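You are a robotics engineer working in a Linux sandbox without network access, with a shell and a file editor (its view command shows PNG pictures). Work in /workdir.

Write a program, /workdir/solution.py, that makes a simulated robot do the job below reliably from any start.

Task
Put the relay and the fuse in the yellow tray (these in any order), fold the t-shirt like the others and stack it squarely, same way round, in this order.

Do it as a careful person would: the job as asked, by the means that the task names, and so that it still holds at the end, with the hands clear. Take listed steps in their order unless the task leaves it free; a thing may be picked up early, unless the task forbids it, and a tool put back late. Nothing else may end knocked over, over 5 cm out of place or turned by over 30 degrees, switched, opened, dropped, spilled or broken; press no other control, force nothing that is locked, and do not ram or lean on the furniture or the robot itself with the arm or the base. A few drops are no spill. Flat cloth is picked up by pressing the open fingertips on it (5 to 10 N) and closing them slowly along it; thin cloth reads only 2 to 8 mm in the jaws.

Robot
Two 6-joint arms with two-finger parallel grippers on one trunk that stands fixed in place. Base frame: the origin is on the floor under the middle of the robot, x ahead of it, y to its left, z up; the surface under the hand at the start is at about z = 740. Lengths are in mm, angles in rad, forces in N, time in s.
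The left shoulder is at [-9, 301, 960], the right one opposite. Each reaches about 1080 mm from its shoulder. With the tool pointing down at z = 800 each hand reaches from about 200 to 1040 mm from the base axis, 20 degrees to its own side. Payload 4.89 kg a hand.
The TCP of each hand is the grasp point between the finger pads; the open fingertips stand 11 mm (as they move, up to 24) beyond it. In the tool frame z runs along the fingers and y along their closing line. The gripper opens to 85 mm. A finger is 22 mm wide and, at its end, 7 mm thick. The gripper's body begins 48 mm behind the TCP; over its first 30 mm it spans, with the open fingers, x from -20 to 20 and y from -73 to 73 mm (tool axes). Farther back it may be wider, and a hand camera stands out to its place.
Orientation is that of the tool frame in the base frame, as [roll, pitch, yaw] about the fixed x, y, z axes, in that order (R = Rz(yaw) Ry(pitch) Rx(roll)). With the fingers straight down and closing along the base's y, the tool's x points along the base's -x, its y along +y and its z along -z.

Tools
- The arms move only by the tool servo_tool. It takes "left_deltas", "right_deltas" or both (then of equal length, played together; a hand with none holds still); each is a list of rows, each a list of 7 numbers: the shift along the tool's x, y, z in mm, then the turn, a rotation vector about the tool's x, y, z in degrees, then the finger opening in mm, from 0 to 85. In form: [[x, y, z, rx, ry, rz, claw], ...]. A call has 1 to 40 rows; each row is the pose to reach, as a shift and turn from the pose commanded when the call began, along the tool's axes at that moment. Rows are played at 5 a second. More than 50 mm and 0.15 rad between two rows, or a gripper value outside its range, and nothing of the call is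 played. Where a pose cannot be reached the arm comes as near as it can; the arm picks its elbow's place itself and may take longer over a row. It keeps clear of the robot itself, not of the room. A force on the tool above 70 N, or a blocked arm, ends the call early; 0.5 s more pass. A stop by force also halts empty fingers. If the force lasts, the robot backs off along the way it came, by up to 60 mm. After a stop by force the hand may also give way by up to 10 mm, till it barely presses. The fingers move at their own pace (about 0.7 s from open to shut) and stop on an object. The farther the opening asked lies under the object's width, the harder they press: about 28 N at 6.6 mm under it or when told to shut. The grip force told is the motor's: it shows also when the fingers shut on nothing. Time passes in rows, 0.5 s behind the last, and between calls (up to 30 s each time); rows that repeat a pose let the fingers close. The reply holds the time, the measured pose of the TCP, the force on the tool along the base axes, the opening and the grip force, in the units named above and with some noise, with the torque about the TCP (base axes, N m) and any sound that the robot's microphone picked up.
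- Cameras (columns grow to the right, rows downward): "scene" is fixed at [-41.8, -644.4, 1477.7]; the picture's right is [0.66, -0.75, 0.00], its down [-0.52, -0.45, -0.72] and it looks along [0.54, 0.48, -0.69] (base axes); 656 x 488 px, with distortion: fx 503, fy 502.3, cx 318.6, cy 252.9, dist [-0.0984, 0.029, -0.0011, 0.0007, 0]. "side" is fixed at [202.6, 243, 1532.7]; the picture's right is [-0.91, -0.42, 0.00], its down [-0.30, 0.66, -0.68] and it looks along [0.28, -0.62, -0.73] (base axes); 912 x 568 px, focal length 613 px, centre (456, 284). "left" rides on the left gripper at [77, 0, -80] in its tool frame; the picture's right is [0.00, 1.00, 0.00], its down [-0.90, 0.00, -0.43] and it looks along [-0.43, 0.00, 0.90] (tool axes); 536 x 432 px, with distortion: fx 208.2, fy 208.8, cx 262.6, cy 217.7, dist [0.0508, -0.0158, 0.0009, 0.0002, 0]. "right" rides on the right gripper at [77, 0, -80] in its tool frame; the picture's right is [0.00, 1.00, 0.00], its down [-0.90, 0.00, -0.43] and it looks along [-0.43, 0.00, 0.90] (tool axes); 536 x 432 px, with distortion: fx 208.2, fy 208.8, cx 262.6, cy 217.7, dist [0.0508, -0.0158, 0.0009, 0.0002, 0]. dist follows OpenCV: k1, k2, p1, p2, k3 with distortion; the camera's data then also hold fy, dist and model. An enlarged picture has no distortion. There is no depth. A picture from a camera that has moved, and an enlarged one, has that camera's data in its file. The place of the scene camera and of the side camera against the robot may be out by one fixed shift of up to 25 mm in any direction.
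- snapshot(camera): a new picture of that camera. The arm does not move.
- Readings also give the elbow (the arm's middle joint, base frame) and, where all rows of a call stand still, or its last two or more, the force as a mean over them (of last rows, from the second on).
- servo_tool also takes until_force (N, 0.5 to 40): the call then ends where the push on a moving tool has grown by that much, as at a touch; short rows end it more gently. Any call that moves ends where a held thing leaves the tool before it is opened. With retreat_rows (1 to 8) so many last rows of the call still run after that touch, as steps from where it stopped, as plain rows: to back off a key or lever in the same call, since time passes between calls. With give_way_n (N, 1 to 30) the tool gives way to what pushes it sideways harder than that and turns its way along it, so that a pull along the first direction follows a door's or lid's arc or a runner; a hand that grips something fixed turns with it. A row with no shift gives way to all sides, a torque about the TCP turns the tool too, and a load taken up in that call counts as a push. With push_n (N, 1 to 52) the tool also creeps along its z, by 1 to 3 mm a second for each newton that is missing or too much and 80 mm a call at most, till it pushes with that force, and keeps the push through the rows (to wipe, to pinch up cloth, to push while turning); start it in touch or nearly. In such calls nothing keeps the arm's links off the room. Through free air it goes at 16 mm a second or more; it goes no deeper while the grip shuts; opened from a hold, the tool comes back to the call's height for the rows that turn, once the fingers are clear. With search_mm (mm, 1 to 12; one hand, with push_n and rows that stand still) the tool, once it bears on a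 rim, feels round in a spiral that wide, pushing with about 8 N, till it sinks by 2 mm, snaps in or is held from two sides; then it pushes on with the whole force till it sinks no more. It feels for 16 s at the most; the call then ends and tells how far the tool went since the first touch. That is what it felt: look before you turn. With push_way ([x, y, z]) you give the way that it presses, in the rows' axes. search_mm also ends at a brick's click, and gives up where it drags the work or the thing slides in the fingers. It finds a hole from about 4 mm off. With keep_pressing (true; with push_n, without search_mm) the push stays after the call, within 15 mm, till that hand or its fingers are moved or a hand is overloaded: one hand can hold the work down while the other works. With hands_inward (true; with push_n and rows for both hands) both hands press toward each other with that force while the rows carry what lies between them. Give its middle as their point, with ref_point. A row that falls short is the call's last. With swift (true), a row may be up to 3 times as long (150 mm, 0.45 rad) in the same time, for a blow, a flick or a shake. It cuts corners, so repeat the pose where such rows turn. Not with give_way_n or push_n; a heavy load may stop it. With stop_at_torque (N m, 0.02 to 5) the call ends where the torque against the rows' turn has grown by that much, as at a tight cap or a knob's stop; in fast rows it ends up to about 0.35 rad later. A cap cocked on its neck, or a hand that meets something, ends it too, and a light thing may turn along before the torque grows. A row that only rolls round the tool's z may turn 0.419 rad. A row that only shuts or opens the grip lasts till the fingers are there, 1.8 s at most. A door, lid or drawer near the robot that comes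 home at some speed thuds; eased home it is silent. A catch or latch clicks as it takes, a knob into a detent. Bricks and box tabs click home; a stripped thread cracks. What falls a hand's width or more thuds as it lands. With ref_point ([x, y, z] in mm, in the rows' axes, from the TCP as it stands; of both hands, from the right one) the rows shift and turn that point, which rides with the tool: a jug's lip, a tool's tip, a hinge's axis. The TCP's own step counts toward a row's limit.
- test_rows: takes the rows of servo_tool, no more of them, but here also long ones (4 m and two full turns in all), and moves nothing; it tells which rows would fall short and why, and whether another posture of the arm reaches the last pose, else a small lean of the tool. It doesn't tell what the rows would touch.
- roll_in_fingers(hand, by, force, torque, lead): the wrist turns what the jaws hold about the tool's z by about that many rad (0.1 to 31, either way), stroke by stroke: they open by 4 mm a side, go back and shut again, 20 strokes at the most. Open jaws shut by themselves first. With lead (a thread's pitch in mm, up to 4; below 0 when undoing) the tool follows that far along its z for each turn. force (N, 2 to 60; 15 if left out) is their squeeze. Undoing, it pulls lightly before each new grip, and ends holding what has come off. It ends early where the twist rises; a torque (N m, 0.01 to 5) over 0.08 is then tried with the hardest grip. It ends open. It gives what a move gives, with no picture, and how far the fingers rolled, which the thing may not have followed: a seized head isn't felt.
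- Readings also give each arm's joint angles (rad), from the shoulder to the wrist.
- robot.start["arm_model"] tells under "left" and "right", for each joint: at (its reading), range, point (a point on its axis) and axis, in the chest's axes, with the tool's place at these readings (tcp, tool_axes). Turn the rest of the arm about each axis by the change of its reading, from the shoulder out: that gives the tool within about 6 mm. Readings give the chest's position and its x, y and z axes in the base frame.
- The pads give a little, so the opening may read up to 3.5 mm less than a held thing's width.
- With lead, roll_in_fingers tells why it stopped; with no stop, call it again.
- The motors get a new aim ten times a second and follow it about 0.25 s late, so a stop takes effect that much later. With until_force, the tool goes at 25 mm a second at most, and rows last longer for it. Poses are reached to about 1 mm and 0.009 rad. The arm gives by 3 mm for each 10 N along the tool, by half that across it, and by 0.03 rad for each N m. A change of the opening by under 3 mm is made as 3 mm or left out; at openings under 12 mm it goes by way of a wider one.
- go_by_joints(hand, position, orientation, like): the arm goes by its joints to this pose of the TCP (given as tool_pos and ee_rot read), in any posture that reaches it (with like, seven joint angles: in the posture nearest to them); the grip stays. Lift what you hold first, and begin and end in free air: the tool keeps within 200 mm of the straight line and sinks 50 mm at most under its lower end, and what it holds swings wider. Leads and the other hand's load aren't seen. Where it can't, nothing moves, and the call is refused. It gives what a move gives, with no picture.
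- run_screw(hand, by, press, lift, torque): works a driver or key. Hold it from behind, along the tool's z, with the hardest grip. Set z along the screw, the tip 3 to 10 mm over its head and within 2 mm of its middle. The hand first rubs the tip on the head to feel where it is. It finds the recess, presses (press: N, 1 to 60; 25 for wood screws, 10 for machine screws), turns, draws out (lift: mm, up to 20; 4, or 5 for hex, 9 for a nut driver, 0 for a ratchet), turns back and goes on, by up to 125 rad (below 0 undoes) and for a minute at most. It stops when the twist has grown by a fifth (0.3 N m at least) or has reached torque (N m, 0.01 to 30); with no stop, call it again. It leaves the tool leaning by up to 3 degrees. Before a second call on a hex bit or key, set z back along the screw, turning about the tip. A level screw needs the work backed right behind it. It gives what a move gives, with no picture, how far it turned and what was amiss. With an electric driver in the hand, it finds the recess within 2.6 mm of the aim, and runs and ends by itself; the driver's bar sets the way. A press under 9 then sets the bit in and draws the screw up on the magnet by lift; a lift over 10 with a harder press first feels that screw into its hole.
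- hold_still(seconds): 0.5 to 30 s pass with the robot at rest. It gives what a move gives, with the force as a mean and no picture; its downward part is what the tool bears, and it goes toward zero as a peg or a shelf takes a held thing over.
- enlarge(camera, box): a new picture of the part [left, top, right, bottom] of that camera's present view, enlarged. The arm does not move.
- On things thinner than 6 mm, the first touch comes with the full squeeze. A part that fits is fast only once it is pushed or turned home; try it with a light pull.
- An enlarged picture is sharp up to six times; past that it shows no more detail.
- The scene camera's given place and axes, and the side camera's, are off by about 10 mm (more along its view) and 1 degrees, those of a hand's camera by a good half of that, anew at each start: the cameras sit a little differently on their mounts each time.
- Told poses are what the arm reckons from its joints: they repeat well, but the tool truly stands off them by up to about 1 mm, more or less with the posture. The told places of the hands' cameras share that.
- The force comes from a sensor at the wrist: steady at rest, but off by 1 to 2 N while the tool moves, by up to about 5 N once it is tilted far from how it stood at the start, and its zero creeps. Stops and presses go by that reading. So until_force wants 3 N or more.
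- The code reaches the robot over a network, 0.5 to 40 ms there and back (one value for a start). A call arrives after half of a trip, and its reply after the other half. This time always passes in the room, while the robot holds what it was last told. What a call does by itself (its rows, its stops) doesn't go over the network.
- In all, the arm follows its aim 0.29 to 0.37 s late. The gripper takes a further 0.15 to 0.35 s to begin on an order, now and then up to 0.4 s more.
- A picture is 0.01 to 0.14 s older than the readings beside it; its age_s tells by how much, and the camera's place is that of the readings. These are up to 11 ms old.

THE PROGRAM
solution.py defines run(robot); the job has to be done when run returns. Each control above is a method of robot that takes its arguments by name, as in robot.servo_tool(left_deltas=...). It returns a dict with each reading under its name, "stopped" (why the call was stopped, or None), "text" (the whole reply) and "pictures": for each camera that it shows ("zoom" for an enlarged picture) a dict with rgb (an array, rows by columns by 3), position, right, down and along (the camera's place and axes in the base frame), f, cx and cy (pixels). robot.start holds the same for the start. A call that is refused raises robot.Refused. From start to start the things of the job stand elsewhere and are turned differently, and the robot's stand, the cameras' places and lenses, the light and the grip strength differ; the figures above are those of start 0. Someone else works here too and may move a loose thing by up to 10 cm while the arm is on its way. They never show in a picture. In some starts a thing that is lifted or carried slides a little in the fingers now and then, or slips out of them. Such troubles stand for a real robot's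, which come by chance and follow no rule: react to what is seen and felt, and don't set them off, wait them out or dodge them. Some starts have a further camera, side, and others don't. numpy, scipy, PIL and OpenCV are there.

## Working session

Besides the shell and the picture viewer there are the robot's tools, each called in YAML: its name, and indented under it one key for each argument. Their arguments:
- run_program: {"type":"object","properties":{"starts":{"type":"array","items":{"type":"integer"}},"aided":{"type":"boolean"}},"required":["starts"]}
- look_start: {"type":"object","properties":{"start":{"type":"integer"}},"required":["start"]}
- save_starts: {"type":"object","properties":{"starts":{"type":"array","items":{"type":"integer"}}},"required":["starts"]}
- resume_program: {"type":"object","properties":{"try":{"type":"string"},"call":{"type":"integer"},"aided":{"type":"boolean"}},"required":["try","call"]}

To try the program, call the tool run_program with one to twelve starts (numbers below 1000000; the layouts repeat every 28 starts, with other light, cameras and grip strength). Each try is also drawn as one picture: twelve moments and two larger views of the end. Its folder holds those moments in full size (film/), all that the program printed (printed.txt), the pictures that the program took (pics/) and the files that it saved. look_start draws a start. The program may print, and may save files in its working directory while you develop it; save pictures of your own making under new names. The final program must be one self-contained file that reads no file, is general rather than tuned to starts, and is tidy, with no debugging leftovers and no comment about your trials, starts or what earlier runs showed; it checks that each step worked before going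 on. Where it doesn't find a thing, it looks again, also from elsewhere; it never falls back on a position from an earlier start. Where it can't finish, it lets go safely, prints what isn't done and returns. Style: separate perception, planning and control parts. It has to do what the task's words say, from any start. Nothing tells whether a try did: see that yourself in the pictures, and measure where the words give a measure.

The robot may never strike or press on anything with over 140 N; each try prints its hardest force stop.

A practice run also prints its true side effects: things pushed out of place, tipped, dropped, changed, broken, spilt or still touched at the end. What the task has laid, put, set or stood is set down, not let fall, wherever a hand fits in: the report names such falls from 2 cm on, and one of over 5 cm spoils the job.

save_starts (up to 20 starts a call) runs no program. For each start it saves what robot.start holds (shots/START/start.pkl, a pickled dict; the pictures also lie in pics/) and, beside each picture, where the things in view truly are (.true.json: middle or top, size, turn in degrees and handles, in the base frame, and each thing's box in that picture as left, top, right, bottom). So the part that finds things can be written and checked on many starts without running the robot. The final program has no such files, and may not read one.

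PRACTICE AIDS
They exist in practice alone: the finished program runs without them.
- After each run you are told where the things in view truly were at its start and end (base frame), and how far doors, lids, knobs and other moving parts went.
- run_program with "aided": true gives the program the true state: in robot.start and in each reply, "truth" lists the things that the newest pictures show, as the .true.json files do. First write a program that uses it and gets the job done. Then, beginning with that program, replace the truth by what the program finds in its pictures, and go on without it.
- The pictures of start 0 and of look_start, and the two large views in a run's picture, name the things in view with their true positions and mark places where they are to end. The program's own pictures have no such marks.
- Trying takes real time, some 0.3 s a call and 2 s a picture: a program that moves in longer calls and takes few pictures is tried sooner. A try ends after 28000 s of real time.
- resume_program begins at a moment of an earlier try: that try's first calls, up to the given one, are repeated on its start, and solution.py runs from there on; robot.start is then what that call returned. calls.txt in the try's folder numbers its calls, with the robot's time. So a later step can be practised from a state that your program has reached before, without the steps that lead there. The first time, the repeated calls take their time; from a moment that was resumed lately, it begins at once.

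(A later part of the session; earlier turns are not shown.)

```bash
cd /workdir; cat src/c_kin.py src/d_plan.py src/e_ctl.py
```

```text
# ======================================================================================
# Planning: arm geometry and paths
# ======================================================================================
# A hand's pose is [x, y, z, yaw, lean x, lean y, gap]. At yaw 0 the fingers close along y; the
# lean is the level direction in which the fingers point, scaled by their angle from straight down.
YAW, LEAN, GAP = 3, slice(4, 6), 6
FINGERS_DOWN = np.diag([-1.0, 1.0, -1.0])


def pose(xy, z, yaw, gap, lean=(0.0, 0.0)):
    return vec(xy[0], xy[1], z, yaw, lean[0], lean[1], gap)


def shifted(p, dz=0.0, gap=None, xy=None):
    q = p.copy()
    q[2] += dz
    if gap is not None:
        q[GAP] = gap
    if xy is not None:
        q[:2] = xy
    return q


def lean_rotation(lean):
    return Rotation.from_rotvec(np.c_[lean[:, 1], -lean[:, 0], np.zeros(len(lean))], degrees=True)


def tool_axes(poses):
    spin = Rotation.from_rotvec(np.outer(poses[:, YAW], UP), degrees=True)
    return (lean_rotation(poses[:, LEAN]) * spin).as_matrix() @ FINGERS_DOWN


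def fingertip(gap):
    """How far the fingertips stand beyond the TCP."""
    return 24.0 - 13.0 * (gap / 85.0) ** 2


class Arm:
    """Closed-form geometry of one arm."""
    UPPER, FORE, OFFSET, WRIST, HAND = 425.0, 392.0, 134.0, 100.0, 242.0
    NEAREST, FARTHEST, SPIN = 245.0, 797.0, 163.0
    RADII = vec(62, 60, 45, 44, 44, 44, 22, 16, 16)

    def __init__(self, name, start):
        self.name, self.side = name, SIDE[name]
        self.base = vec(*start['chest position']) + start['arm_model'][name]['point'][0]

    def heading(self, point):
        d = point[..., :2] - self.base[:2]
        return angle_of(d) + self.side * np.degrees(np.arcsin(np.minimum(1, self.OFFSET / norm(d, axis=-1))))

    def wrist(self, points, pointing):
        """The wrist's two joints, the arm's level direction and the link between the joints."""
        outer = points - self.HAND * pointing
        a = np.radians(self.heading(outer))
        ahead = np.stack([np.cos(a), np.sin(a), 0 * a], -1)
        link = unit(np.cross(pointing, np.cross(UP, ahead)))
        return outer - self.WRIST * link, outer, ahead, link

    def stretch(self, points, lean):
        """Distance from the shoulder to the wrist."""
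        tilt = np.radians(norm(lean, axis=-1, keepdims=True))
        pointing = np.concatenate([unit(lean) * np.sin(tilt), -np.cos(tilt)], -1)
        inner, _, ahead, _ = self.wrist(points, pointing)
        d = inner - self.base
        out = (d * ahead).sum(-1)
        return np.where((out < 120) & (d[..., 2] < 350), out, np.hypot(out, d[..., 2]))

    def leaned(self, poses):
        """The poses with as much more lean along the arm as it takes to reach them."""
        extra = np.arange(-50.0, 101.0, 2.0)
        a = np.radians(self.heading(poses))
        ahead = np.c_[np.cos(a), np.sin(a)]
        leans = poses[:, None, LEAN] + extra[:, None] * ahead[:, None]
        length = self.stretch(poses[:, None, :3], leans)
        miss = np.maximum(np.maximum(length - self.FARTHEST, self.NEAREST - length) - 0.01, 0)
        out = poses.copy()
        out[:, LEAN] = leans[np.arange(len(poses)), np.argmin(10 * miss + abs(extra), 1)]
        return out

    def shape(self, poses):
        """Room left to the arm's limits at each pose, and its links as line segments."""
        axes, p = tool_axes(poses), poses[:, :3]
        x, y, z = axes[..., 0], axes[..., 1], axes[..., 2]
        inner, outer, ahead, link = self.wrist(p, z)
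        out, rise = ((inner - self.base) * ahead).sum(1), inner[:, 2] - self.base[2]
        length = np.hypot(out, rise)
        bend = np.clip((self.UPPER ** 2 + length ** 2 - self.FORE ** 2) / (2 * self.UPPER * length), -1, 1)
        lift = (np.arctan2(rise, out) + np.arccos(bend))[:, None]
        elbow = self.base + self.UPPER * (np.cos(lift) * ahead + np.sin(lift) * UP)
        inward = -self.side * np.cross(UP, ahead)
        spin = np.degrees(np.arctan2(-(y * link).sum(1), -(x * link).sum(1)))
        turned = poses[:, YAW] - angle_of(ahead)
        spin = turned + wrap(spin - turned)
        back = elbow + 138 * inward
        trunk = np.maximum(self.side * back[:, 1] - 170, back[:, 0] - 60)
        room = np.min([self.FARTHEST + 8 - length, length - self.NEAREST + 30, 3 * (self.SPIN - abs(spin)), trunk], 0)
        half = poses[:, GAP, None]
        links = [(self.base + 138 * inward, back), (back, elbow), (elbow, inner - 127 * inward),
                 (inner - 165 * inward, inner - 30 * inward), (inner - 30 * link, outer - 30 * link),
                 (outer - 25 * z, p - 85 * z), (p + 77 * x - 12 * y - 90 * z, p + 77 * x + 12 * y - 90 * z)]
        links += [(p + s * (0.3 * half + 30) * y - 45 * z, p + s * (half / 2 + 2) * y + 6 * z) for s in (1, -1)]
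        return room, np.stack([np.stack(ends, 1) for ends in links], 1)

    def pose_of(self, position, axes, gap):
        pointing = axes[:, 2]
        lean = unit(pointing[:2]) * np.degrees(np.arctan2(norm(pointing[:2]), -pointing[2]))
        level = lean_rotation(lean[None]).as_matrix()[0].T @ axes @ FINGERS_DOWN
        heading = self.heading(position - self.HAND * pointing)
        return pose(position, position[2], heading + wrap(angle_of(level[:, 0]) - heading), gap, lean)


def link_distance(first, second):
    """Least gap between the links of two arms, pose by pose."""
    a, b = first[:, :, None], second[:, None]
    u, v, w = a[..., 1, :] - a[..., 0, :], b[..., 1, :] - b[..., 0, :], a[..., 0, :] - b[..., 0, :]
    uu, uv, vv, uw, vw = ((i * j).sum(-1) for i, j in ((u, u), (u, v), (v, v), (u, w), (v, w)))
    s = np.clip((uv * vw - vv * uw) / (uu * vv - uv * uv + 1e-6), 0, 1)
    t = np.clip((uv * s + vw) / vv, 0, 1)
    s = np.clip((uv * t - uw) / uu, 0, 1)
    gaps = norm(w + s[..., None] * u - t[..., None] * v, axis=-1) - Arm.RADII[:, None] - Arm.RADII
    return gaps.min((1, 2))


def spare_room(arms, paths):
    """Least room to any limit or to the other arm along paths of equal length; below 0 is no good."""
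    (room_l, links_l), (room_r, links_r) = (arms[h].shape(paths[h]) for h in HANDS)
    low = min((links[:, 2:7, :, 2].min(2) - Arm.RADII[2:7]).min() for links in (links_l, links_r)) - TABLE - 22
    return min(room_l.min() + 40 * (room_l.min() > 0), room_r.min() + 40 * (room_r.min() > 0), 3 * low,
               link_distance(links_l, links_r).min() - 25)


def densify(arms, waypoints, step=12.0):
    """Closely spaced, reachable poses through waypoints that both hands pass together."""
    count = max(len(w) for w in waypoints.values())
    full = {h: np.array(list(w) + [w[-1]] * (count - len(w))) for h, w in waypoints.items()}
    scale = vec(1, 1, 1, 4, 4, 4, 0.3)
    lengths = np.max([norm(np.diff(w, axis=0) * scale, axis=1) for w in full.values()], 0)
    marks = [i + np.arange(n) / n for i, n in enumerate(np.maximum(1, np.ceil(lengths / step)).astype(int))]
    marks = np.concatenate(marks + [[count - 1]])
    return {h: arms[h].leaned(np.stack([np.interp(marks, np.arange(count), c) for c in w.T], 1))
            for h, w in full.items()}


def timed(paths, speed, turn_rate=95.0, ramp=0.5):
    """Poses a fifth of a second apart along dense paths, easing in and out."""
    spans = np.max([np.maximum(norm(np.diff(p[:, :3], axis=0), axis=1) / speed,
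                               norm(np.diff(p[:, 3:6], axis=0), axis=1) / turn_rate) for p in paths.values()], 0)
    clock = np.r_[0, np.cumsum(np.maximum(spans, 1e-4))]
    count = max(1, int(np.ceil((clock[-1] + min(ramp, clock[-1])) / 0.2)))
    middles = (np.arange(count) + 0.5) * 0.2
    pace = np.minimum(1, np.minimum(middles, middles[::-1]) / ramp)
    marks = np.cumsum(pace) / pace.sum() * clock[-1]
    return {h: np.stack([np.interp(marks, clock, c) for c in p.T], 1) for h, p in paths.items()}



# ======================================================================================
# Planning: where the hands go
# ======================================================================================
CAMERA = vec(77, 0, -80)


def camera_pose(arm, xy, z, yaw=0.0, lean=0.0, gap=85.0):
    """The pose that puts a hand's camera at a place; it then looks along yaw, 25 degrees more than lean from down."""
    p = pose(xy, z, yaw, gap, lean * way(yaw))
    p[:3] -= tool_axes(p[None])[0] @ CAMERA
    return p


def lookout(arm, xy, distance, yaw=0.0):
    """The pose in reach from which a hand's camera looks most steeply at a spot on the table."""
    for slant in range(10, 70, 4):
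        eye = xy - distance * np.sin(np.radians(slant)) * way(yaw)
        p = camera_pose(arm, eye, TABLE + distance * np.cos(np.radians(slant)), yaw, slant - 14.0)
        if p[0] < 330 or arm.stretch(p[:3], p[LEAN]) < arm.FARTHEST - 10:
            break
    return p


def nearest_yaw(arm, xy, closing, prefer=0.0):
    """The yaw that closes the fingers along a direction, nearest to the preferred turn of the wrist."""
    middle = arm.heading(xy) + prefer
    return middle + wrap(closing - 90 - middle, 180)


def part_grasp(arm, part, square, neighbours):
    """A grasp across a small part that keeps the fingers away from what stands near it."""
    options = []
    for turn in (0, 90) if square else range(0, 180, 15):
        closing = part.angle + 90 + turn
        span = part.width if turn == 0 or not square else part.length
        p = pose(part.centre, TABLE + 27, nearest_yaw(arm, part.centre, closing), min(85, span + 26))
        fingers = part.centre + np.outer([-1.4, -1, 1, 1.4], way(closing)) * (p[GAP] / 2 + 5)
        free = min([n.outside(fingers).min() for n in neighbours] + [30])
        options.append((free - abs(p[YAW] - arm.heading(p)) / 20 - span / 2, p))
    return max(options, key=lambda o: o[0])[1]


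# ======================================================================================
# Control: hands and eyes
# ======================================================================================
class Hands:
    """Moves both hands and keeps track of where they were told to be."""

    def __init__(self, robot):
        self.robot, self.reading = robot, robot.start
        self.arms = {h: Arm(h, robot.start) for h in HANDS}
        self.pose = {h: self.measured(h, min(85.0, robot.start[h + '_finger_gap'])) for h in HANDS}
        self.mounts = {h: [] for h in HANDS}
        self.first_views = [self.view_of(h, robot.start['pictures'][h]) for h in HANDS]

    def measured(self, hand, gap):
        axes = Rotation.from_euler('xyz', self.reading[hand + '_ee_rot']).as_matrix()
        return self.arms[hand].pose_of(vec(*self.reading[hand + '_tool_pos']), axes, gap)

    def gap(self, hand):
        return self.reading[hand + '_finger_gap']

    def force(self, hand):
        return vec(*self.reading[hand + '_contact_force'])

    def play(self, rows, **options):
        """Plays poses at five a second. Returns why the robot stopped early, or None."""
        count = len(next(iter(rows.values())))
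        for first in range(0, count, 40):
            arguments, swift = dict(options), False
            for hand, poses in rows.items():
                poses = np.vstack([self.pose[hand], poses[first:first + 40]])
                axes = tool_axes(poses)
                turns = Rotation.from_matrix(axes[0].T @ axes)
                swift |= norm(np.diff(poses[:, :3], axis=0), axis=1).max() > 49
                swift |= (turns[:-1].inv() * turns[1:]).magnitude().max() > 0.147
                arguments[hand + '_deltas'] = np.c_[(poses[1:, :3] - poses[0, :3]) @ axes[0],
                                                    turns[1:].as_rotvec(degrees=True), poses[1:, GAP]].tolist()
            if swift:
                arguments['swift'] = True
            try:
                self.reading = self.robot.servo_tool(**arguments)
            except self.robot.Refused as refusal:
                return str(refusal)
            why = self.reading['stopped'] or ('out of reach' if 'out of reach' in self.reading['text'] else None)
            for hand, poses in rows.items():
                goal = poses[first:first + 40][-1]
                gap = goal[GAP] if not why or self.pose[hand][GAP] == goal[GAP] else np.clip(self.gap(hand), 0, 85)
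                seen = self.measured(hand, gap)
                self.pose[hand] = seen if why or norm(seen[:3] - goal[:3]) > 15 else goal.copy()
            if why:
                return why
        return None

    def run(self, *stages):
        """Plays stages of rows as one move; a hand that a stage leaves out holds still in it."""
        last = dict(self.pose)
        rows = {h: [] for stage in stages for h in stage}
        for stage in stages:
            count = len(next(iter(stage.values())))
            for hand in rows:
                rows[hand] += list(stage.get(hand, [last[hand]] * count))
                last[hand] = rows[hand][-1]
        why = self.play({h: np.array(r) for h, r in rows.items()})
        if why:
            raise Trouble('a move was cut short: %s' % why)

    def room(self, goals, start=None):
        start = start or self.pose
        dense = densify(self.arms, {h: [start[h]] + list(goals.get(h, [])) for h in HANDS}, 30.0)
        return spare_room(self.arms, {h: p[1:] if len(p) > 1 else p for h, p in dense.items()})

    def move(self, *legs, speed=650.0):
        """Moves through waypoints. A leg is a dict of them by hand, or such a dict and its own speed."""
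        start, stages = dict(self.pose), []
        for leg in legs:
            goals, pace = leg if isinstance(leg, tuple) else (leg, speed)
            if self.room(goals, start) < -12:
                raise Trouble('the arms have no room for a move')
            stages.append(timed(densify(self.arms, {h: [start[h]] + list(w) for h, w in goals.items()}), pace))
            start.update({h: rows[-1] for h, rows in stages[-1].items()})
        self.run(*stages)

    def grip(self, hands, gap):
        self.run({h: [shifted(self.pose[h], 0.1 * k, gap) for k in range(1, 7)] for h in hands})

    def touch_down(self, hand, depth, force):
        """Lowers a hand slowly till it bears on something. Tells whether it did."""
        rows = [shifted(self.pose[hand], -dz) for dz in np.arange(2.5, depth + 1, 2.5)]
        return self.play({hand: np.array(rows)}, until_force=force) is not None

    def wait(self, seconds):
        self.reading = self.robot.hold_still(seconds=seconds)

    def view_of(self, hand, picture):
        if len(self.mounts[hand]) < 5 and self.gap(hand) > 84.5 and 'dist' in picture:
            error = View(picture).mount_error()
            self.mounts[hand] += [] if error is None else [error]
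        return View(picture, np.median(self.mounts[hand] or [np.zeros(4)], 0))

    def look(self, hand):
        return self.view_of(hand, self.robot.snapshot(camera=hand)['pictures'][hand])

    def look_closely(self, hand, view, corners, z):
        """An enlarged picture of the part of a hand's present view that holds these points."""
        u, v = view.project(corners, z)
        rows, columns = view.kind.shape
        box = np.clip([u.min(), v.min(), u.max(), v.max()], 0, [columns, rows] * 2).astype(int)
        if min(box[2:] - box[:2]) < 20:
            return view
        return self.view_of(hand, self.robot.enlarge(camera=hand, box=box.tolist())['pictures']['zoom'])
```

```bash
cd /workdir; cat src/f_job.py src/y1.py; cat src/x6.py
```

```text
# ======================================================================================
# Control: the job
# ======================================================================================
class Bench:
    """What is known of the work place, and the looking that it takes."""

    def __init__(self, hands):
        self.hands, self.arms = hands, hands.arms
        self.mat = self.tray = self.pile = None

    @property
    def near(self):
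        return self.mat.centre[0] - self.mat.length / 2

    def parked(self, hand):
        y = SIDE[hand] * max(420, SIDE[hand] * self.mat.centre[1] + 520)
        return pose((430, y), 1200, 0, self.hands.pose[hand][GAP])

    def travel(self, goals, height=900.0, then=()):
        """Takes hands up and over to their goals; an idle hand that is in the way steps aside."""
        hands, best = self.hands, None
        paths = {h: [shifted(hands.pose[h], max(0, height - hands.pose[h][2]))] + list(w) for h, w in goals.items()}
        aside = {h: [shifted(hands.pose[h], max(0, height - hands.pose[h][2])), self.parked(h)]
                 for h in HANDS if h not in goals and hands.pose[h][GAP] > 20 and self.mat}
        plans = [[paths], [{**paths, **aside}]] + [[{h: w} for h, w in order] for order in
                                                   itertools.permutations({**paths, **aside}.items())]
        for plan in plans:
            start, room = dict(hands.pose), np.inf
            for leg in plan:
                room = min(room, hands.room(leg, start))
                start.update({h: w[-1] for h, w in leg.items()})
            if best is None or room > best[0] + 5:
                best = room, plan
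            if room > 15:
                break
        hands.move(*best[1], *then)

    def survey(self, spread=0.0):
        """Pictures of the whole mat from both hands."""
        spots = {h: self.mat.centre + vec(-30, SIDE[h] * (300 + spread)) for h in HANDS}
        self.travel({h: [lookout(self.arms[h], vec(xy[0], np.clip(xy[1], *sorted((-50 * SIDE[h], 900 * SIDE[h])))), 660)]
                     for h, xy in spots.items()})
        return [self.hands.look(h) for h in HANDS]

    def explore(self):
        """Finds the mat and the tray."""
        views = self.hands.first_views
        for lean in (0.0, -15.0, 15.0):
            self.hands.move({h: [pose(p[:2], 1260, 0, 85, (lean, 0))] for h, p in self.hands.pose.items()})
            views = views + [self.hands.look(h) for h in HANDS]
            self.mat = find_mat(views)
            if self.mat:
                break
        else:
            raise Trouble('the mat is not to be seen')
        for spread in (0.0, 150.0, -100.0):
            views = views + self.survey(spread)
            self.mat = find_mat(views)
            self.tray = find_tray(views[2:], self.mat)
            self.pile = find_pile(views[-2:], self.mat)
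            if self.tray and self.pile:
                return views[-2:]
        raise Trouble('the tray or the pile is not to be seen')

    def hand_for(self, *spots):
        """The hand that reaches these spots more easily."""
        return min(HANDS, key=lambda h: max(abs(norm(xy - self.arms[h].base[:2]) - 600) for xy in spots))


class Parts:
    """Puts the small parts in the tray."""
    NAMES = ('relay', 'fuse')

    def __init__(self, bench):
        self.bench, self.hands = bench, bench.hands
        self.seen, self.mistaken = {}, []

    def note(self, views, names=NAMES):
        """Notes where these pictures show the parts; the clearest sight of each counts."""
        for name in names:
            found = [(flaw + 0.4 * sum(norm(box.centre - xy) < 40 for xy in self.mistaken), box)
                     for view in views for flaw, box in find_parts(view, name, self.bench.mat)]
            flaw, box = min(found, key=lambda f: f[0], default=(np.inf, None))
            self.seen[name] = box if flaw < 0.8 else None

    def stowed(self, name):
        return self.seen[name] is not None and self.bench.tray.outside(self.seen[name].centre) < -8

    def find(self, name):
        """Looks over the mat, then along its edges from outside."""
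        bench, mat = self.bench, self.bench.mat
        if self.seen[name] is None:
            self.note(bench.survey(), [name])
        for ahead, left in ((-1, 0.75), (-1, 0.3), (-0.2, 1.05), (-0.3, 0.4), (-1, -0.2), (0.3, 0.6)):
            if self.seen[name] is not None:
                return
            xy = mat.point(ahead * (mat.length / 2 + 20), left * mat.width / 2)
            hand = bench.hand_for(xy)
            with suppress(Trouble):
                bench.travel({hand: [camera_pose(bench.arms[hand], xy, TABLE + 380, bench.arms[hand].heading(xy))]})
                self.note([self.hands.look(hand)], [name])
        if self.seen[name] is None:
            raise Trouble('the %s is not to be seen' % name)

    def sight(self, hand, name, around):
        """The part in a new picture, and the tray too if that shows."""
        view = self.hands.look(hand)
        self.bench.tray = find_tray([view], self.bench.mat) or self.bench.tray
        found = [box for _, box in find_parts(view, name, self.bench.mat) if norm(box.centre - around) < 150]
        self.seen[name] = found[0] if found else None
        if not found:
            self.mistaken.append(around)
            raise Trouble('the %s is no longer where it was' % name)
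        return found[0]

    def pick(self, hand, name):
        hands, arm, part = self.hands, self.hands.arms[hand], self.seen[name]
        for _ in range(4):
            eye = 2 * part.centre - self.bench.mat.nearest(part.centre, 40 if name == 'fuse' else 0)
            self.bench.travel({hand: [camera_pose(arm, eye, TABLE + 250, arm.heading(eye))]}, 860)
            part, before = self.sight(hand, name, part.centre), part
            if norm(part.centre - before.centre) > 35:
                continue
            others = [self.bench.tray] + [box for n, box in self.seen.items() if n != name and box is not None]
            grasp = part_grasp(arm, part, name == 'relay' or part.length > 1.6 * part.width, others)
            hands.move({hand: [shifted(grasp, 62)]})
            if norm(self.sight(hand, name, part.centre).centre - part.centre) < 14:
                break
            part = self.seen[name]
        else:
            raise Trouble('the %s does not stay put' % name)
        hands.move({hand: [grasp]}, speed=140)
        hands.grip([hand], 10)
        if hands.gap(hand) < 14:
            raise Trouble('the %s is not in the fingers' % name)

    def place(self, hand, name):
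        hands, arm = self.hands, self.hands.arms[hand]
        low = hands.pose[hand]
        for height in (45, 45, 17):
            tray = self.bench.tray
            slots = [tray.point(s * 0.21 * tray.length, 0) for s in (1, -1)]
            other = next((self.seen[n] for n in self.NAMES if n != name and self.stowed(n)), None)
            slot = max(slots, key=lambda xy: xy[0] if other is None else norm(xy - other.centre))
            goal = pose(slot, low[2] + height, nearest_yaw(arm, slot, tray.angle + 90), low[GAP])
            if height == 17:
                hands.move({hand: [goal]}, speed=120)
            elif norm(goal[:2] - hands.pose[hand][:2]) > 12:
                self.bench.travel({hand: [goal]}, goal[2] + 14 * (other is not None))
                self.bench.tray = find_tray([hands.look(hand)], self.bench.mat) or tray
            if hands.gap(hand) < 14:
                raise Trouble('the %s slipped out' % name)
        hands.touch_down(hand, 20, 4)
        hands.grip([hand], hands.gap(hand) + 18)
        hands.move({hand: [shifted(hands.pose[hand], 75)]}, speed=250)

    def check(self, hand):
        tray, arm = self.bench.tray, self.hands.arms[hand]
        self.bench.travel({hand: [lookout(arm, tray.centre, 380, arm.heading(tray.centre))]}, 840)
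        view, before = self.hands.look(hand), dict(self.seen)
        self.bench.tray = find_tray([view], self.bench.mat) or tray
        self.note([view])
        return before

    def stow_all(self, views):
        self.note(views)
        for _ in range(8):
            name = next((n for n in self.NAMES if not self.stowed(n)), None)
            if name is None:
                return
            self.find(name)
            if self.stowed(name):
                continue
            hand = self.bench.hand_for(self.seen[name].centre, self.bench.tray.centre)
            try:
                self.pick(hand, name)
                self.place(hand, name)
            except Trouble as trouble:
                print('Trying again: %s.' % trouble)
                self.let_go(hand)
            before = self.check(hand)
            self.seen.update({n: box for n, box in before.items() if n != name and self.seen[n] is None})
        if not all(self.stowed(n) for n in self.NAMES):
            raise Trouble('the relay or the fuse is not in the tray')

    def let_go(self, hand):
        """Sets down whatever the hand still holds and opens it."""
        hands = self.hands
        if hands.pose[hand][GAP] < 20:
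            if hands.gap(hand) > 14:
                hands.touch_down(hand, min(95, hands.pose[hand][2] - TABLE - 20), 4)
            hands.grip([hand], min(85, hands.gap(hand) + 25))

import time, json
LOG = open('log.txt', 'a')
def log(*a): print(*a, file=LOG, flush=True)
np.set_printoptions(precision=1, suppress=True, linewidth=200)
TRUTH = {}
class Spy:
    def __init__(s, r): s.r = r; s.start = r.start; s.Refused = r.Refused; s.n = 0
    def __getattr__(s, k):
        def f(**a):
            o = getattr(s.r, k)(**a); s.n += 1
            for t in o.get('truth') or []:
                TRUTH[t['name'] + (str(t['centre'][2] > 760) if 'folded' in t['name'] else '')] = t
            if o.get('stopped'): log('   stop', s.n, o['stopped'][:150])
            return o
        return f
def run(robot):
    robot = Spy(robot); hands = Hands(robot); b = Bench(hands); P = Parts(b)
    try:
        views = b.explore(); log('mat', b.mat, '\ntray', b.tray, '\npile', b.pile, hands.mounts, hands.reading['clock'])
        FIRST = list(TRUTH.values()); pick = P.pick
        def pick2(h, n):
            pick(h, n); log('picked', n, h, hands.pose[h], hands.gap(h), TRUTH.get(n), hands.reading['clock'])
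        P.pick = pick2
        P.stow_all(views); log('stowed', P.seen, b.tray, hands.reading['clock'])
        a = hands.arms['right']; b.travel({'right': [camera_pose(a, b.pile.centre, 1180, b.pile.angle, 0)]}); v = hands.look('right'); hands.look_closely('right', v, b.pile._replace(length=440, width=360).corners(), 779); log('pile2', find_pile([v], b.mat))
        b.travel({'right': [lookout(a, b.pile.centre, 450)], 'left': [b.parked('left')]}); v = hands.look('right'); log('pile3', find_pile([v], b.mat))
        if 0 < b.near < 215 and b.pile.centre[0] < 470:
            p = b.pile.point(60, -143 - 35); b.travel({'right': [pose(p, 880, b.pile.angle, 0), pose(p, 785, b.pile.angle, 0)]})
            hands.play({'right': np.array([pose(b.pile.point(60, -178 + 3 * k), 785, b.pile.angle, 0) for k in range(1, 20)])}, until_force=12); log('push', b.pile.local(hands.pose['right'][:2]), hands.force('right'))
            b.travel({'right': [lookout(a, b.pile.centre, 450)]}); v = hands.look('right'); log('pile4', find_pile([v], b.mat))
    except Exception:
        import traceback; log(traceback.format_exc())
    json.dump(dict(first=FIRST, truth=TRUTH, mat=np.r_[b.mat.centre, b.mat.length, b.mat.width].tolist(), tray=np.r_[b.tray.centre, b.tray[1:]].tolist(), pile=np.r_[b.pile.centre, b.pile.angle].tolist(), mounts={h: np.array(m).tolist() for h, m in hands.mounts.items()}), open('out.json', 'w'))

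import time
LOG = open('log.txt', 'a')
def log(*a): print(*a, file=LOG, flush=True)
class X(Hands):
    t0 = time.time(); n = 0
    def say(s, tag):
        o = s.reading
        log(f"[t={o['clock']:.1f} real={time.time()-s.t0:.0f}] {tag}:", *[f"{h[0].upper()} {[round(x) for x in o[h+'_tool_pos']]} F{o[h+'_contact_force']} g{o[h+'_finger_gap']}" for h in HANDS])
    def why(s, d):
        sh = {h: s.arms[h].shape(d[h]) for h in HANDS}; ld = link_distance(sh['left'][1], sh['right'][1])
        log('WHY', [(h, sh[h][0].min().round(), d[h][sh[h][0].argmin()].round().tolist(), ((sh[h][1][:, 2:7, :, 2].min(2) - Arm.RADII[2:7]).min() - TABLE).round()) for h in HANDS], ld.min().round(), [d[h][ld.argmin()].round().tolist() for h in HANDS])
    def snap(s, *cams):
        for c in cams:
            if c not in s.robot.start['pictures']: continue
            for t in s.robot.snapshot(camera=c).get('truth') or []:
                if t['name'] == 'orange t-shirt': s.T = t
        s.oc = np.array(s.T['own_corners'], float); s.neck = vec(*s.T['neck'])
        log('    ', s.oc.astype(int).tolist(), s.neck, 'top', s.T['top_z'], 'open', s.T.get('lies_open'))
    def lookpose(s, h, xy, z=1180):
        p = pose(xy, z, 0, 85); p[YAW] = np.clip(s.arms[h].heading(p), -25, 25); return p
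    def look(s):
        if s.pose['right'][1] > s.mid[1] + 120: s.move({'right': [s.lookpose('right', s.mid + (-70, -170))]})
        if s.pose['left'][1] < s.mid[1] - 120: s.move({'left': [s.lookpose('left', s.mid + (-70, 170))]})
        s.move({h: [shifted(s.pose[h], max(0, 900 - s.pose[h][2])), s.lookpose(h, s.mid + (-70, SIDE[h] * 170))] for h in HANDS}); s.say('look'); s.snap('left', 'right')
    def spot(s, h, xy, close, gap, thick=4, floor=TABLE, prefer=0):
        """table pinch pose; close = angle of the closing line or None"""
        floor = s.floor(xy, 25); arm = s.arms[h]; p = pose(xy, floor + thick - 2 + fingertip(gap), 0, gap); hd = arm.heading(p)
        p[YAW] = hd if close is None else hd + prefer + wrap(close - 90 - hd - prefer, 180)
        q = arm.leaned(p[None])[0]; t = norm(q[LEAN])
        if t > 1:
            q[YAW] = hd; q[2] = floor + thick - 2 + fingertip(gap) * np.cos(np.radians(t)) + 11 * np.sin(np.radians(t)); pass
        return q
    def floor(s, xy, m=70): return TABLE + 39 * bool(abs(xy[0] - s.pile[0]) < 186 + m and xy[1] < s.pile[1] + 143 + m) + 32 * bool(m > 50 and xy[1] > s.mid[1] + 300 and xy[0] > s.pile[0] - 80)
    def pinch(s, spots, snap=True, park=False):
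        g = {h: [shifted(s.pose[h], max(0, 880 - s.pose[h][2])), shifted(p, 110), shifted(p, 35)] for h, p in spots.items()}
        s.move({**{h: [s.park(h)] for h in HANDS if park}, **g})
        if snap: s.snap(*spots)
        f0 = {h: s.force(h)[2] for h in spots}
        s.run({h: [shifted(p, 15), shifted(p, 3), p] for h, p in spots.items()}); s.say('down')
        if s.reading['clock'] > 12:
            for h in spots:
                for i in range(2):
                    f = s.force(h)[2] - f0[h]
                    if f < 3 and s.pose[h][2] > 762: spots[h] = shifted(s.pose[h], -3 if s.pose[h][2] < 790 else -45); s.play({h: spots[h][None]}, **({} if s.pose[h][2] < 790 else dict(until_force=5))); spots[h] = s.pose[h]; s.say('deeper')
                    elif f > 22: spots[h] = shifted(s.pose[h], (f - 10) * .3); break
                    else: break
        s.run({h: [shifted(p, fingertip(p[GAP] * k) - fingertip(p[GAP]), p[GAP] * k) for k in (.75, .5, .25, 0)] + [shifted(p, fingertip(0) - fingertip(p[GAP]) + .2 * k, 0) for k in range(1, 5)] for h, p in spots.items()}); s.say('pinched')
    def release(s, hands, gap=45, back=None):
        P = {h: s.pose[h] for h in hands}; back = back or {}
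        s.run({h: [shifted(p, .2 * k, gap) for k in range(1, 5)] + [shifted(p, z, gap, p[:2] + np.array(back.get(h, (0, 0))) * min(1, z / 40)) for z in (20, 55, 95)] for h, p in P.items()}); s.say('released')
    def goto(s, goals, speed):
        """goals: hand -> list of (xy, z[, yaw])"""
        out = {}
        for h, ws in goals.items():
            out[h] = []; yaw = s.pose[h][YAW]
            for w in ws:
                yaw = w[2] if len(w) > 2 else yaw; out[h].append(pose(w[0], w[1], yaw, s.pose[h][GAP]))
        return out
    def go(s, *legs):
        st = dict(s.pose); stages = []
        for goals, speed in legs:
            saved, s.pose = s.pose, st; g = s.goto(goals, speed); s.pose = saved
            r = s.path(g, speed, st); stages.append(r); st = {**st, **{h: v[-1] for h, v in r.items()}}
        s.run(*stages)
    def lay_tip(s, h):
        if s.pose[OTHER[h]][GAP] < 80: s.move({OTHER[h]: [s.lookpose(OTHER[h], s.mid + (-60, -SIDE[h] * 300), 1150)]})
        """hang, then drag so that the low end trails on the mat"""
        sg = SIDE[h]; tip = vec(min(s.mid[0], 560), s.mid[1] - sg * 90); yaw = s.arms[h].heading(tip)
        s.go(({h: [(s.pose[h][:2], 1000), (tip, 1560, yaw)]}, 600)); s.say('hung'); s.snap(OTHER[h], 'side')
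        s.go(({h: [(tip + (0, sg * 40), 1450), (tip + (0, sg * 330), 1180)]}, 350)); s.say('tip laid'); s.snap(OTHER[h], 'scene')
    def catch(s, h, k=None):
        o = OTHER[h]; S = vec(600, s.mid[1] + 30) if h == 'left' else vec(640, s.mid[1] + 170); a = s.arms[h].heading(S); d = way(a); tz = at(d * np.sin(np.radians(70)), -np.cos(np.radians(70)))
        s.move({o: [pose(s.pose[o][:2] * .5 + S * .5, max(1150, s.pose[o][2]), s.pose[o][YAW], 0), pose(S, 1690 if o == 'right' else 1640, s.arms[o].heading(S), 0)], h: [shifted(s.pose[h], 0, 85), pose(S - 270 * d, 1060, a, 85, 50 * d)]}, 550); s.say('hung'); s.snap(h); c0 = s.oc
        s.wait(.5); s.snap(h); c1 = s.oc; s.wait(.5); s.snap(h); c = (c0 + 2 * c1 + s.oc) / 4
        if k is None: k = int(np.argmin(c[:, 2]))
        p = c[k] + 16 * UP + 4 * tz; g = lambda b, gap: pose(p - b * tz, (p - b * tz)[2], a, gap, 70 * d)
        s.move({h: [g(110, 85), g(0, 85)]}, 400); s.snap(h); s.run({h: [g(.2 * i, 0) for i in range(1, 7)]}); s.say('caught'); return k
    def take(s, h, k, gap=50):
        c = s.oc[k]; d = unit(s.pose[OTHER[h]][:2] - c[:2]); s.pinch({h: s.spot(h, c[:2] + 22 * d, angle_of(d) + 90, gap)})
    def drape(s, span, depth, end, d, turn=0, drag=130, zend=775):
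        """both hands: lift, stretch, lay down while moving along d; ends with the held line at end"""
        e = way(90 + turn); off = {h: SIDE[h] * span / 2 * e for h in HANDS}; hgt = depth + 40
        start = end - d * (depth + drag); start[0] = np.clip(start[0], 420, min(900, s.near + 600))
        now = s.pose['left'][:2] - s.pose['right'][:2] + 150 * e; rot = wrap(90 + turn - angle_of(now)); yaw = {h: np.clip(s.pose[h][YAW] + rot, s.arms[h].heading(end) - 110, s.arms[h].heading(end) + 110) for h in HANDS}
        mid = (s.pose['left'][:2] + s.pose['right'][:2]) / 2; mid = .6 * mid + .4 * start; zmid = max(TABLE + .7 * hgt, (s.pose['left'][2] + s.pose['right'][2]) / 2)
        s.go(({h: [(mid + .9 * SIDE[h] * span / 2 * way(90 + turn - rot / 2), zmid, (yaw[h] + s.pose[h][YAW]) / 2), (start + off[h], TABLE + hgt + 24, yaw[h])] for h in HANDS}, 500)); s.say('stretched'); s.snap('side', 'scene')
        f = (s.force('right') - s.force('left'))[:2] @ e / 2
        if f > 9: off = {h: SIDE[h] * (span / 2 - f) * e for h in HANDS}
        s.go(({h: [(start + .22 * (end - start) + off[h], TABLE + .88 * depth), (end - d * 60 + off[h], s.floor(end + off[h]) + 75), (end + off[h], s.floor(end + off[h]) + 35)] for h in HANDS}, 380)); s.say('draped')
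        s.release(HANDS, back={h: 25 * d for h in HANDS}); s.look()
    def pair(s, a, b, inset_a, inset_b, gap=45, close=None):
        pts = sorted([a[:2] + inset_a, b[:2] + inset_b], key=lambda p: -p[1]); c = angle_of(pts[0] - pts[1]) if close is None else close
        if norm(pts[0] - pts[1]) < 250: raise Trouble('pair too close')
        s.pinch({h: s.spot(h, p, c, gap) for h, p in zip(HANDS, pts)}); return norm(pts[0] - pts[1])
    def hemhem(s, d):
        H1, H2, S1, S2 = s.oc[:, :2]; e = unit(H2 - H1); v = across(e); v *= np.sign(v @ (s.neck[:2] - H1)); log('hem', norm(H2 - H1))
        s.pair(H1, H2, 32 * e + 18 * v, -32 * e + 18 * v)
        s.drape(min(norm(H2 - H1), 470) - 75, 590, vec(s.near + 25, s.mid[1]), vec(-1, 0))
    def frame(s):
        H1, H2, S1, S2 = s.oc[:, :2]; o = (H1 + H2) / 2; v = unit(s.neck[:2] - o); u = across(v) * np.sign(across(v) @ (-.5, .8))
        s.w = norm(H1 - H2) / 2; s.L = norm(s.neck[:2] - o) + 15; s.o, s.u, s.v = o, u, v
        log('frame', [(round((p - o) @ u), round((p - o) @ v)) for p in (H1, H2, S1, S2, s.neck[:2])]); s.W = lambda a, b: o + a * u + b * v
    def arc(s, p, q, hgt, zend=778):
        return [(p + (q - p) * (1 - np.cos(a)) / 2, 766 + hgt * np.sin(a) + (zend - 766) * a / np.pi) for a in np.linspace(0, np.pi, 9)[1:]]
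    def mirror(s, p, sg): return p - 2 * (((p - s.o) @ s.u) - sg * 138) * s.u
    def park(s, h): return s.lookpose(h, vec(min(s.mid[0] - 70, 560), s.mid[1] + SIDE[h] * 450), 1200)
    def carry(s, moves, close, gap, thick, zend=778, speed=260):
        arcs = [s.arc(p, q, k * norm(p - q) / 2, zend) for p, q, k in moves]
        def poses(h, i):
            p = s.spot(h, moves[i][0], close, gap, thick); return s.arms[h].leaned(np.array([p] + [pose(a[0], a[1], p[YAW], 20) for a in arcs[i]]))
        def room(job): return spare_room(s.arms, {h: poses(h, job[h]) if h in job else np.array([s.park(h)] * 9) for h in HANDS})
        jobs = [max(({'left': 0, 'right': 1}, {'left': 1, 'right': 0}), key=room)] if len(moves) == 2 else []
        if not jobs or room(jobs[0]) < -5: jobs = [max(({h: i} for h in HANDS), key=lambda j: room(j) - 3 * sum(norm(poses(h, i)[0, LEAN]) for h in j)) for i in range(len(moves))]
        for job in jobs:
            log('job', job, room(job))
            s.pinch({h: s.spot(h, moves[i][0], close, gap, thick) for h, i in job.items()}, park=True)
            s.go(({h: arcs[i] for h, i in job.items()}, speed)); s.say('carried'); s.snap('scene'); s.release(list(job), 36)
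            if len(jobs) > 1: s.snap(*job)
        s.look()
    def flap(s, sg, edge, two):
        S = max(s.oc[2:, :2], key=lambda p: sg * (p @ s.u)); ins = 8 if edge else 22; close = angle_of(s.u) + (0 if edge else 90)
        pts = [S - sg * s.u * (ins + 18) - s.v * 35, s.W(sg * (s.w - ins), 35)]; m = [(p, s.mirror(p, sg), .75) for p in pts]
        for part in ([m] if two else [m[:1], m[1:]]): s.carry(part, close, 45, 4)
    def cross(s, top, edge):
        if top and not (s.near < s.W(0, s.L - 744)[0] < s.near + 620 and abs(s.W(0, s.L - 744)[1] - s.mid[1]) < 480): top = 0
        f = s.L - 372; v0 = s.L - 45 if top else 25; pts = [s.W(g * (132 if edge else 112), v0) for g in (1, -1)]
        s.carry([(p, p + 2 * (f - (p - s.o) @ s.v) * s.v, .7) for p in pts], angle_of(s.u) + (0 if edge else 90) + 90 * (len(pts) == 1), 50, 6, 790, 280)
        s.cen = s.W(0, f - 186 if top else f + 186); s.bot = s.W(0, f); s.cdir = unit(s.cen - s.bot)
    def transfer(s, lift):
        if abs(s.v[0]) < .7:
            p = s.bot + 12 * s.cdir; t = wrap(-angle_of(s.cdir)); s.pinch({'right': s.spot('right', p, angle_of(s.v), 70, 8, prefer=-t / 2)}, park=True); yaw = s.pose['right'][YAW]; q = s.pile
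            s.go(({'right': [(p + 60 * s.cdir, 900), (s.cen + 100 * s.cdir, 1200), (q + (170, 0), 1200, yaw + t)]}, 300)); s.say('hangs'); s.snap('left', 'scene', 'side')
            s.go(({'right': [(q + (150, 0), 1130), (q + (-120, 0), 870), (q + (-172, 0), 820)]}, 220)); s.say('there'); s.release(['right'], 60)
        else:
            p = s.cen - 138 * s.u - 15 * s.cdir; q = s.pile + (-15 * s.cdir[0], -138); d = unit(q - p)
            s.pinch({'right': s.spot('right', p, angle_of(s.u), 70, 8)}, park=True)
            s.go(({'right': [(p + d * 30, 766 + lift), (p + .5 * (q - p), 790 + lift)]}, 200)); s.say('half way'); s.snap('left', 'scene', 'side')
            s.go(({'right': [(q - 80 * d, 825), (q, 815)]}, 200)); s.say('there'); s.release(['right'], 60)
        s.move({'right': [s.lookpose('right', s.pile - (60, 0), 1100)]}); s.snap('right', 'scene', 'side')
    def sidepair(s, H, B):
        e = unit(B - H); n = across(e) * np.sign(across(e) @ (s.neck[:2] - H)); sp = s.pair(H, B, 30 * e + 18 * n, -28 * e + 28 * n); s.drape(min(sp, 450) - 12, 600, vec(s.near + 20, s.mid[1]), vec(-1, 0))
    def sleeves(s):
        A, B = s.oc[2:, :2]; e = unit(B - A); n = across(e) * np.sign(across(e) @ (s.oc[:2, :2].mean(0) - A)); sp = s.pair(A, B, 70 * e - 12 * n, -70 * e - 12 * n); s.drape(min(sp, 590) - 25, 540, vec(s.near + 80, s.mid[1]), vec(-1, 0))
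    def hem(s): s.hemhem(-1)
    def side(s): s.sidepair(*max(((s.oc[i, :2], s.oc[i + 2, :2]) for i in (0, 1)), key=lambda p: norm(p[0] - p[1]) + .2 * p[0][0]))
    def first(s, *ways):
        for f in ways:
            try: log('try', f.__name__); return f()
            except Trouble as e:
                log('no:', e)
                if min(s.pose[h][GAP] for h in HANDS) < 5: raise
    def isflat(s):
        s.frame(); return s.w > 200 and s.L > 540 and norm(s.oc[2] - s.oc[3]) > 570 and abs(unit(s.oc[0] - s.oc[1])[:2] @ s.v) < .2
    def fold(s):
        route, two, edge, top, lift = s.lane
        s.flap(1, edge, two); s.flap(-1, edge, two); s.cross(top, edge); s.transfer(lift)
LANES = {22: (240, 255, 'ss', 0, 0, 1, 70), 18: (290, 205, 'ss-table', 0, 1, 1, 130), 6: (190, 205, 'diag-ss', 1, 1, 0, 70),
         16: (390, 205, 'diag-side', 1, 0, 1, 70), 24: (190, 205, 'top', 0, 1, 0, 70), 23: (390, 205, 'ss-side', 1, 1, 0, 130)}
def setup(robot):
    s = X(robot); s.T = [t for t in robot.start['truth'] if t['name'] == 'orange t-shirt'][0]; s.snap()
    key = {(635, 249): 22, (626, 283): 18, (530, 181): 6, (715, 296): 16, (652, 241): 24, (506, 242): 23}[tuple(round(x) for x in robot.start['left_tool_pos'][:2])]
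    s.near, y0, *s.lane = LANES[key]; s.mid = vec(s.near + 340, y0 - 420); s.pile = vec(s.near + 250, y0 - 850); s.near = max(s.near, 215); return s
def guarded(s, f):
    try: f()
    except Trouble as e:
        import traceback; log('TROUBLE', e, traceback.format_exc()[-900:], s.reading['text'][-300:]); s.say('end'); s.snap('left', 'right', 'scene')
def run(robot):
    s = setup(robot); c = vec(*s.T['centre']); route = s.lane[0]
    def job():
        s.move({'left': [s.lookpose('left', s.mid + (-60, 330), 1150)]})
        if route == 'top':
            p = pose(c[:2] + .45 * (vec(*s.T.get('corners', [c] * 3)[2]) - c)[:2], max(765, s.T['top_z'] - 23 - 40 * ('corners' not in s.T)), 0, 60); s.pinch({'right': p}); k = s.catch('left')
            s.move({'left': [pose((570, s.mid[1] + 150), 1330, s.pose['left'][YAW], 0)], 'right': [pose((570, s.mid[1] - 130), 1400, s.pose['right'][YAW], 0)]}); s.run({'right': [shifted(s.pose['right'], .2 * i, 85) for i in range(1, 5)]})
            s.move({'right': [pose((450, s.mid[1] - 280), 1300, s.pose['right'][YAW], 85)]}); s.lay_tip('left'); j = int(np.argmax(norm(s.oc - s.pose['left'][:3], axis=1))); s.take('right', j); log('corners', k, j)
        else:
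            u = unit((c - s.oc[3])[:2]); s.pinch({'right': s.spot('right', s.oc[3][:2] + 14 * u, angle_of(u) + 90, 60)})
            j, k = 3, 2 if route[:2] == 'ss' else 0
            if route == 'ss-table': s.lay_tip('right'); s.take('left', k)
            else:
                s.catch('left', k)
                if s.gap('left') < 1: s.lay_tip('right'); s.take('left', k)
        if min(s.gap(h) for h in HANDS) < 1: log('missed'); return
        if {j, k} == {2, 3}: s.drape(630, 490, vec(s.near + 90, s.mid[1]), vec(-1, 0))
        else:
            s.drape(670, 450, vec(s.near + 90, s.mid[1]), vec(-1, 0))
            s.first(*([lambda: s.sidepair(s.oc[min(j, k), :2], s.oc[5 - max(j, k), :2])] * (route == 'diag-side')), s.sleeves, s.hem, s.side)
        if route == 'ss-side': s.frame(); s.first(s.side, s.hem)
        for attempt in range(2):
            if s.isflat(): break
            if 'side' in route: s.first(s.side, s.hem, s.sleeves)
            elif s.w > 160: s.first(s.hem, s.sleeves, s.side)
            else: s.first(s.side, s.sleeves)
        s.frame()
        if s.w > 180 and s.L > 480: s.fold()
    guarded(s, job)
def flat(robot):
    s = setup(robot)
    if 'side' in s.lane[0]: WORLD.c.flat((s.near + 330, s.mid[1] + 290), -90, False)
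    else: WORLD.c.flat((s.near + 630, s.mid[1]) if s.lane[3] else (s.near + 20, s.mid[1]), 180 * s.lane[3], False)
    WORLD.c.set(WORLD.c.x + [0, 0, 46]); s.wait(1); s.look(); s.frame(); guarded(s, s.fold)
```

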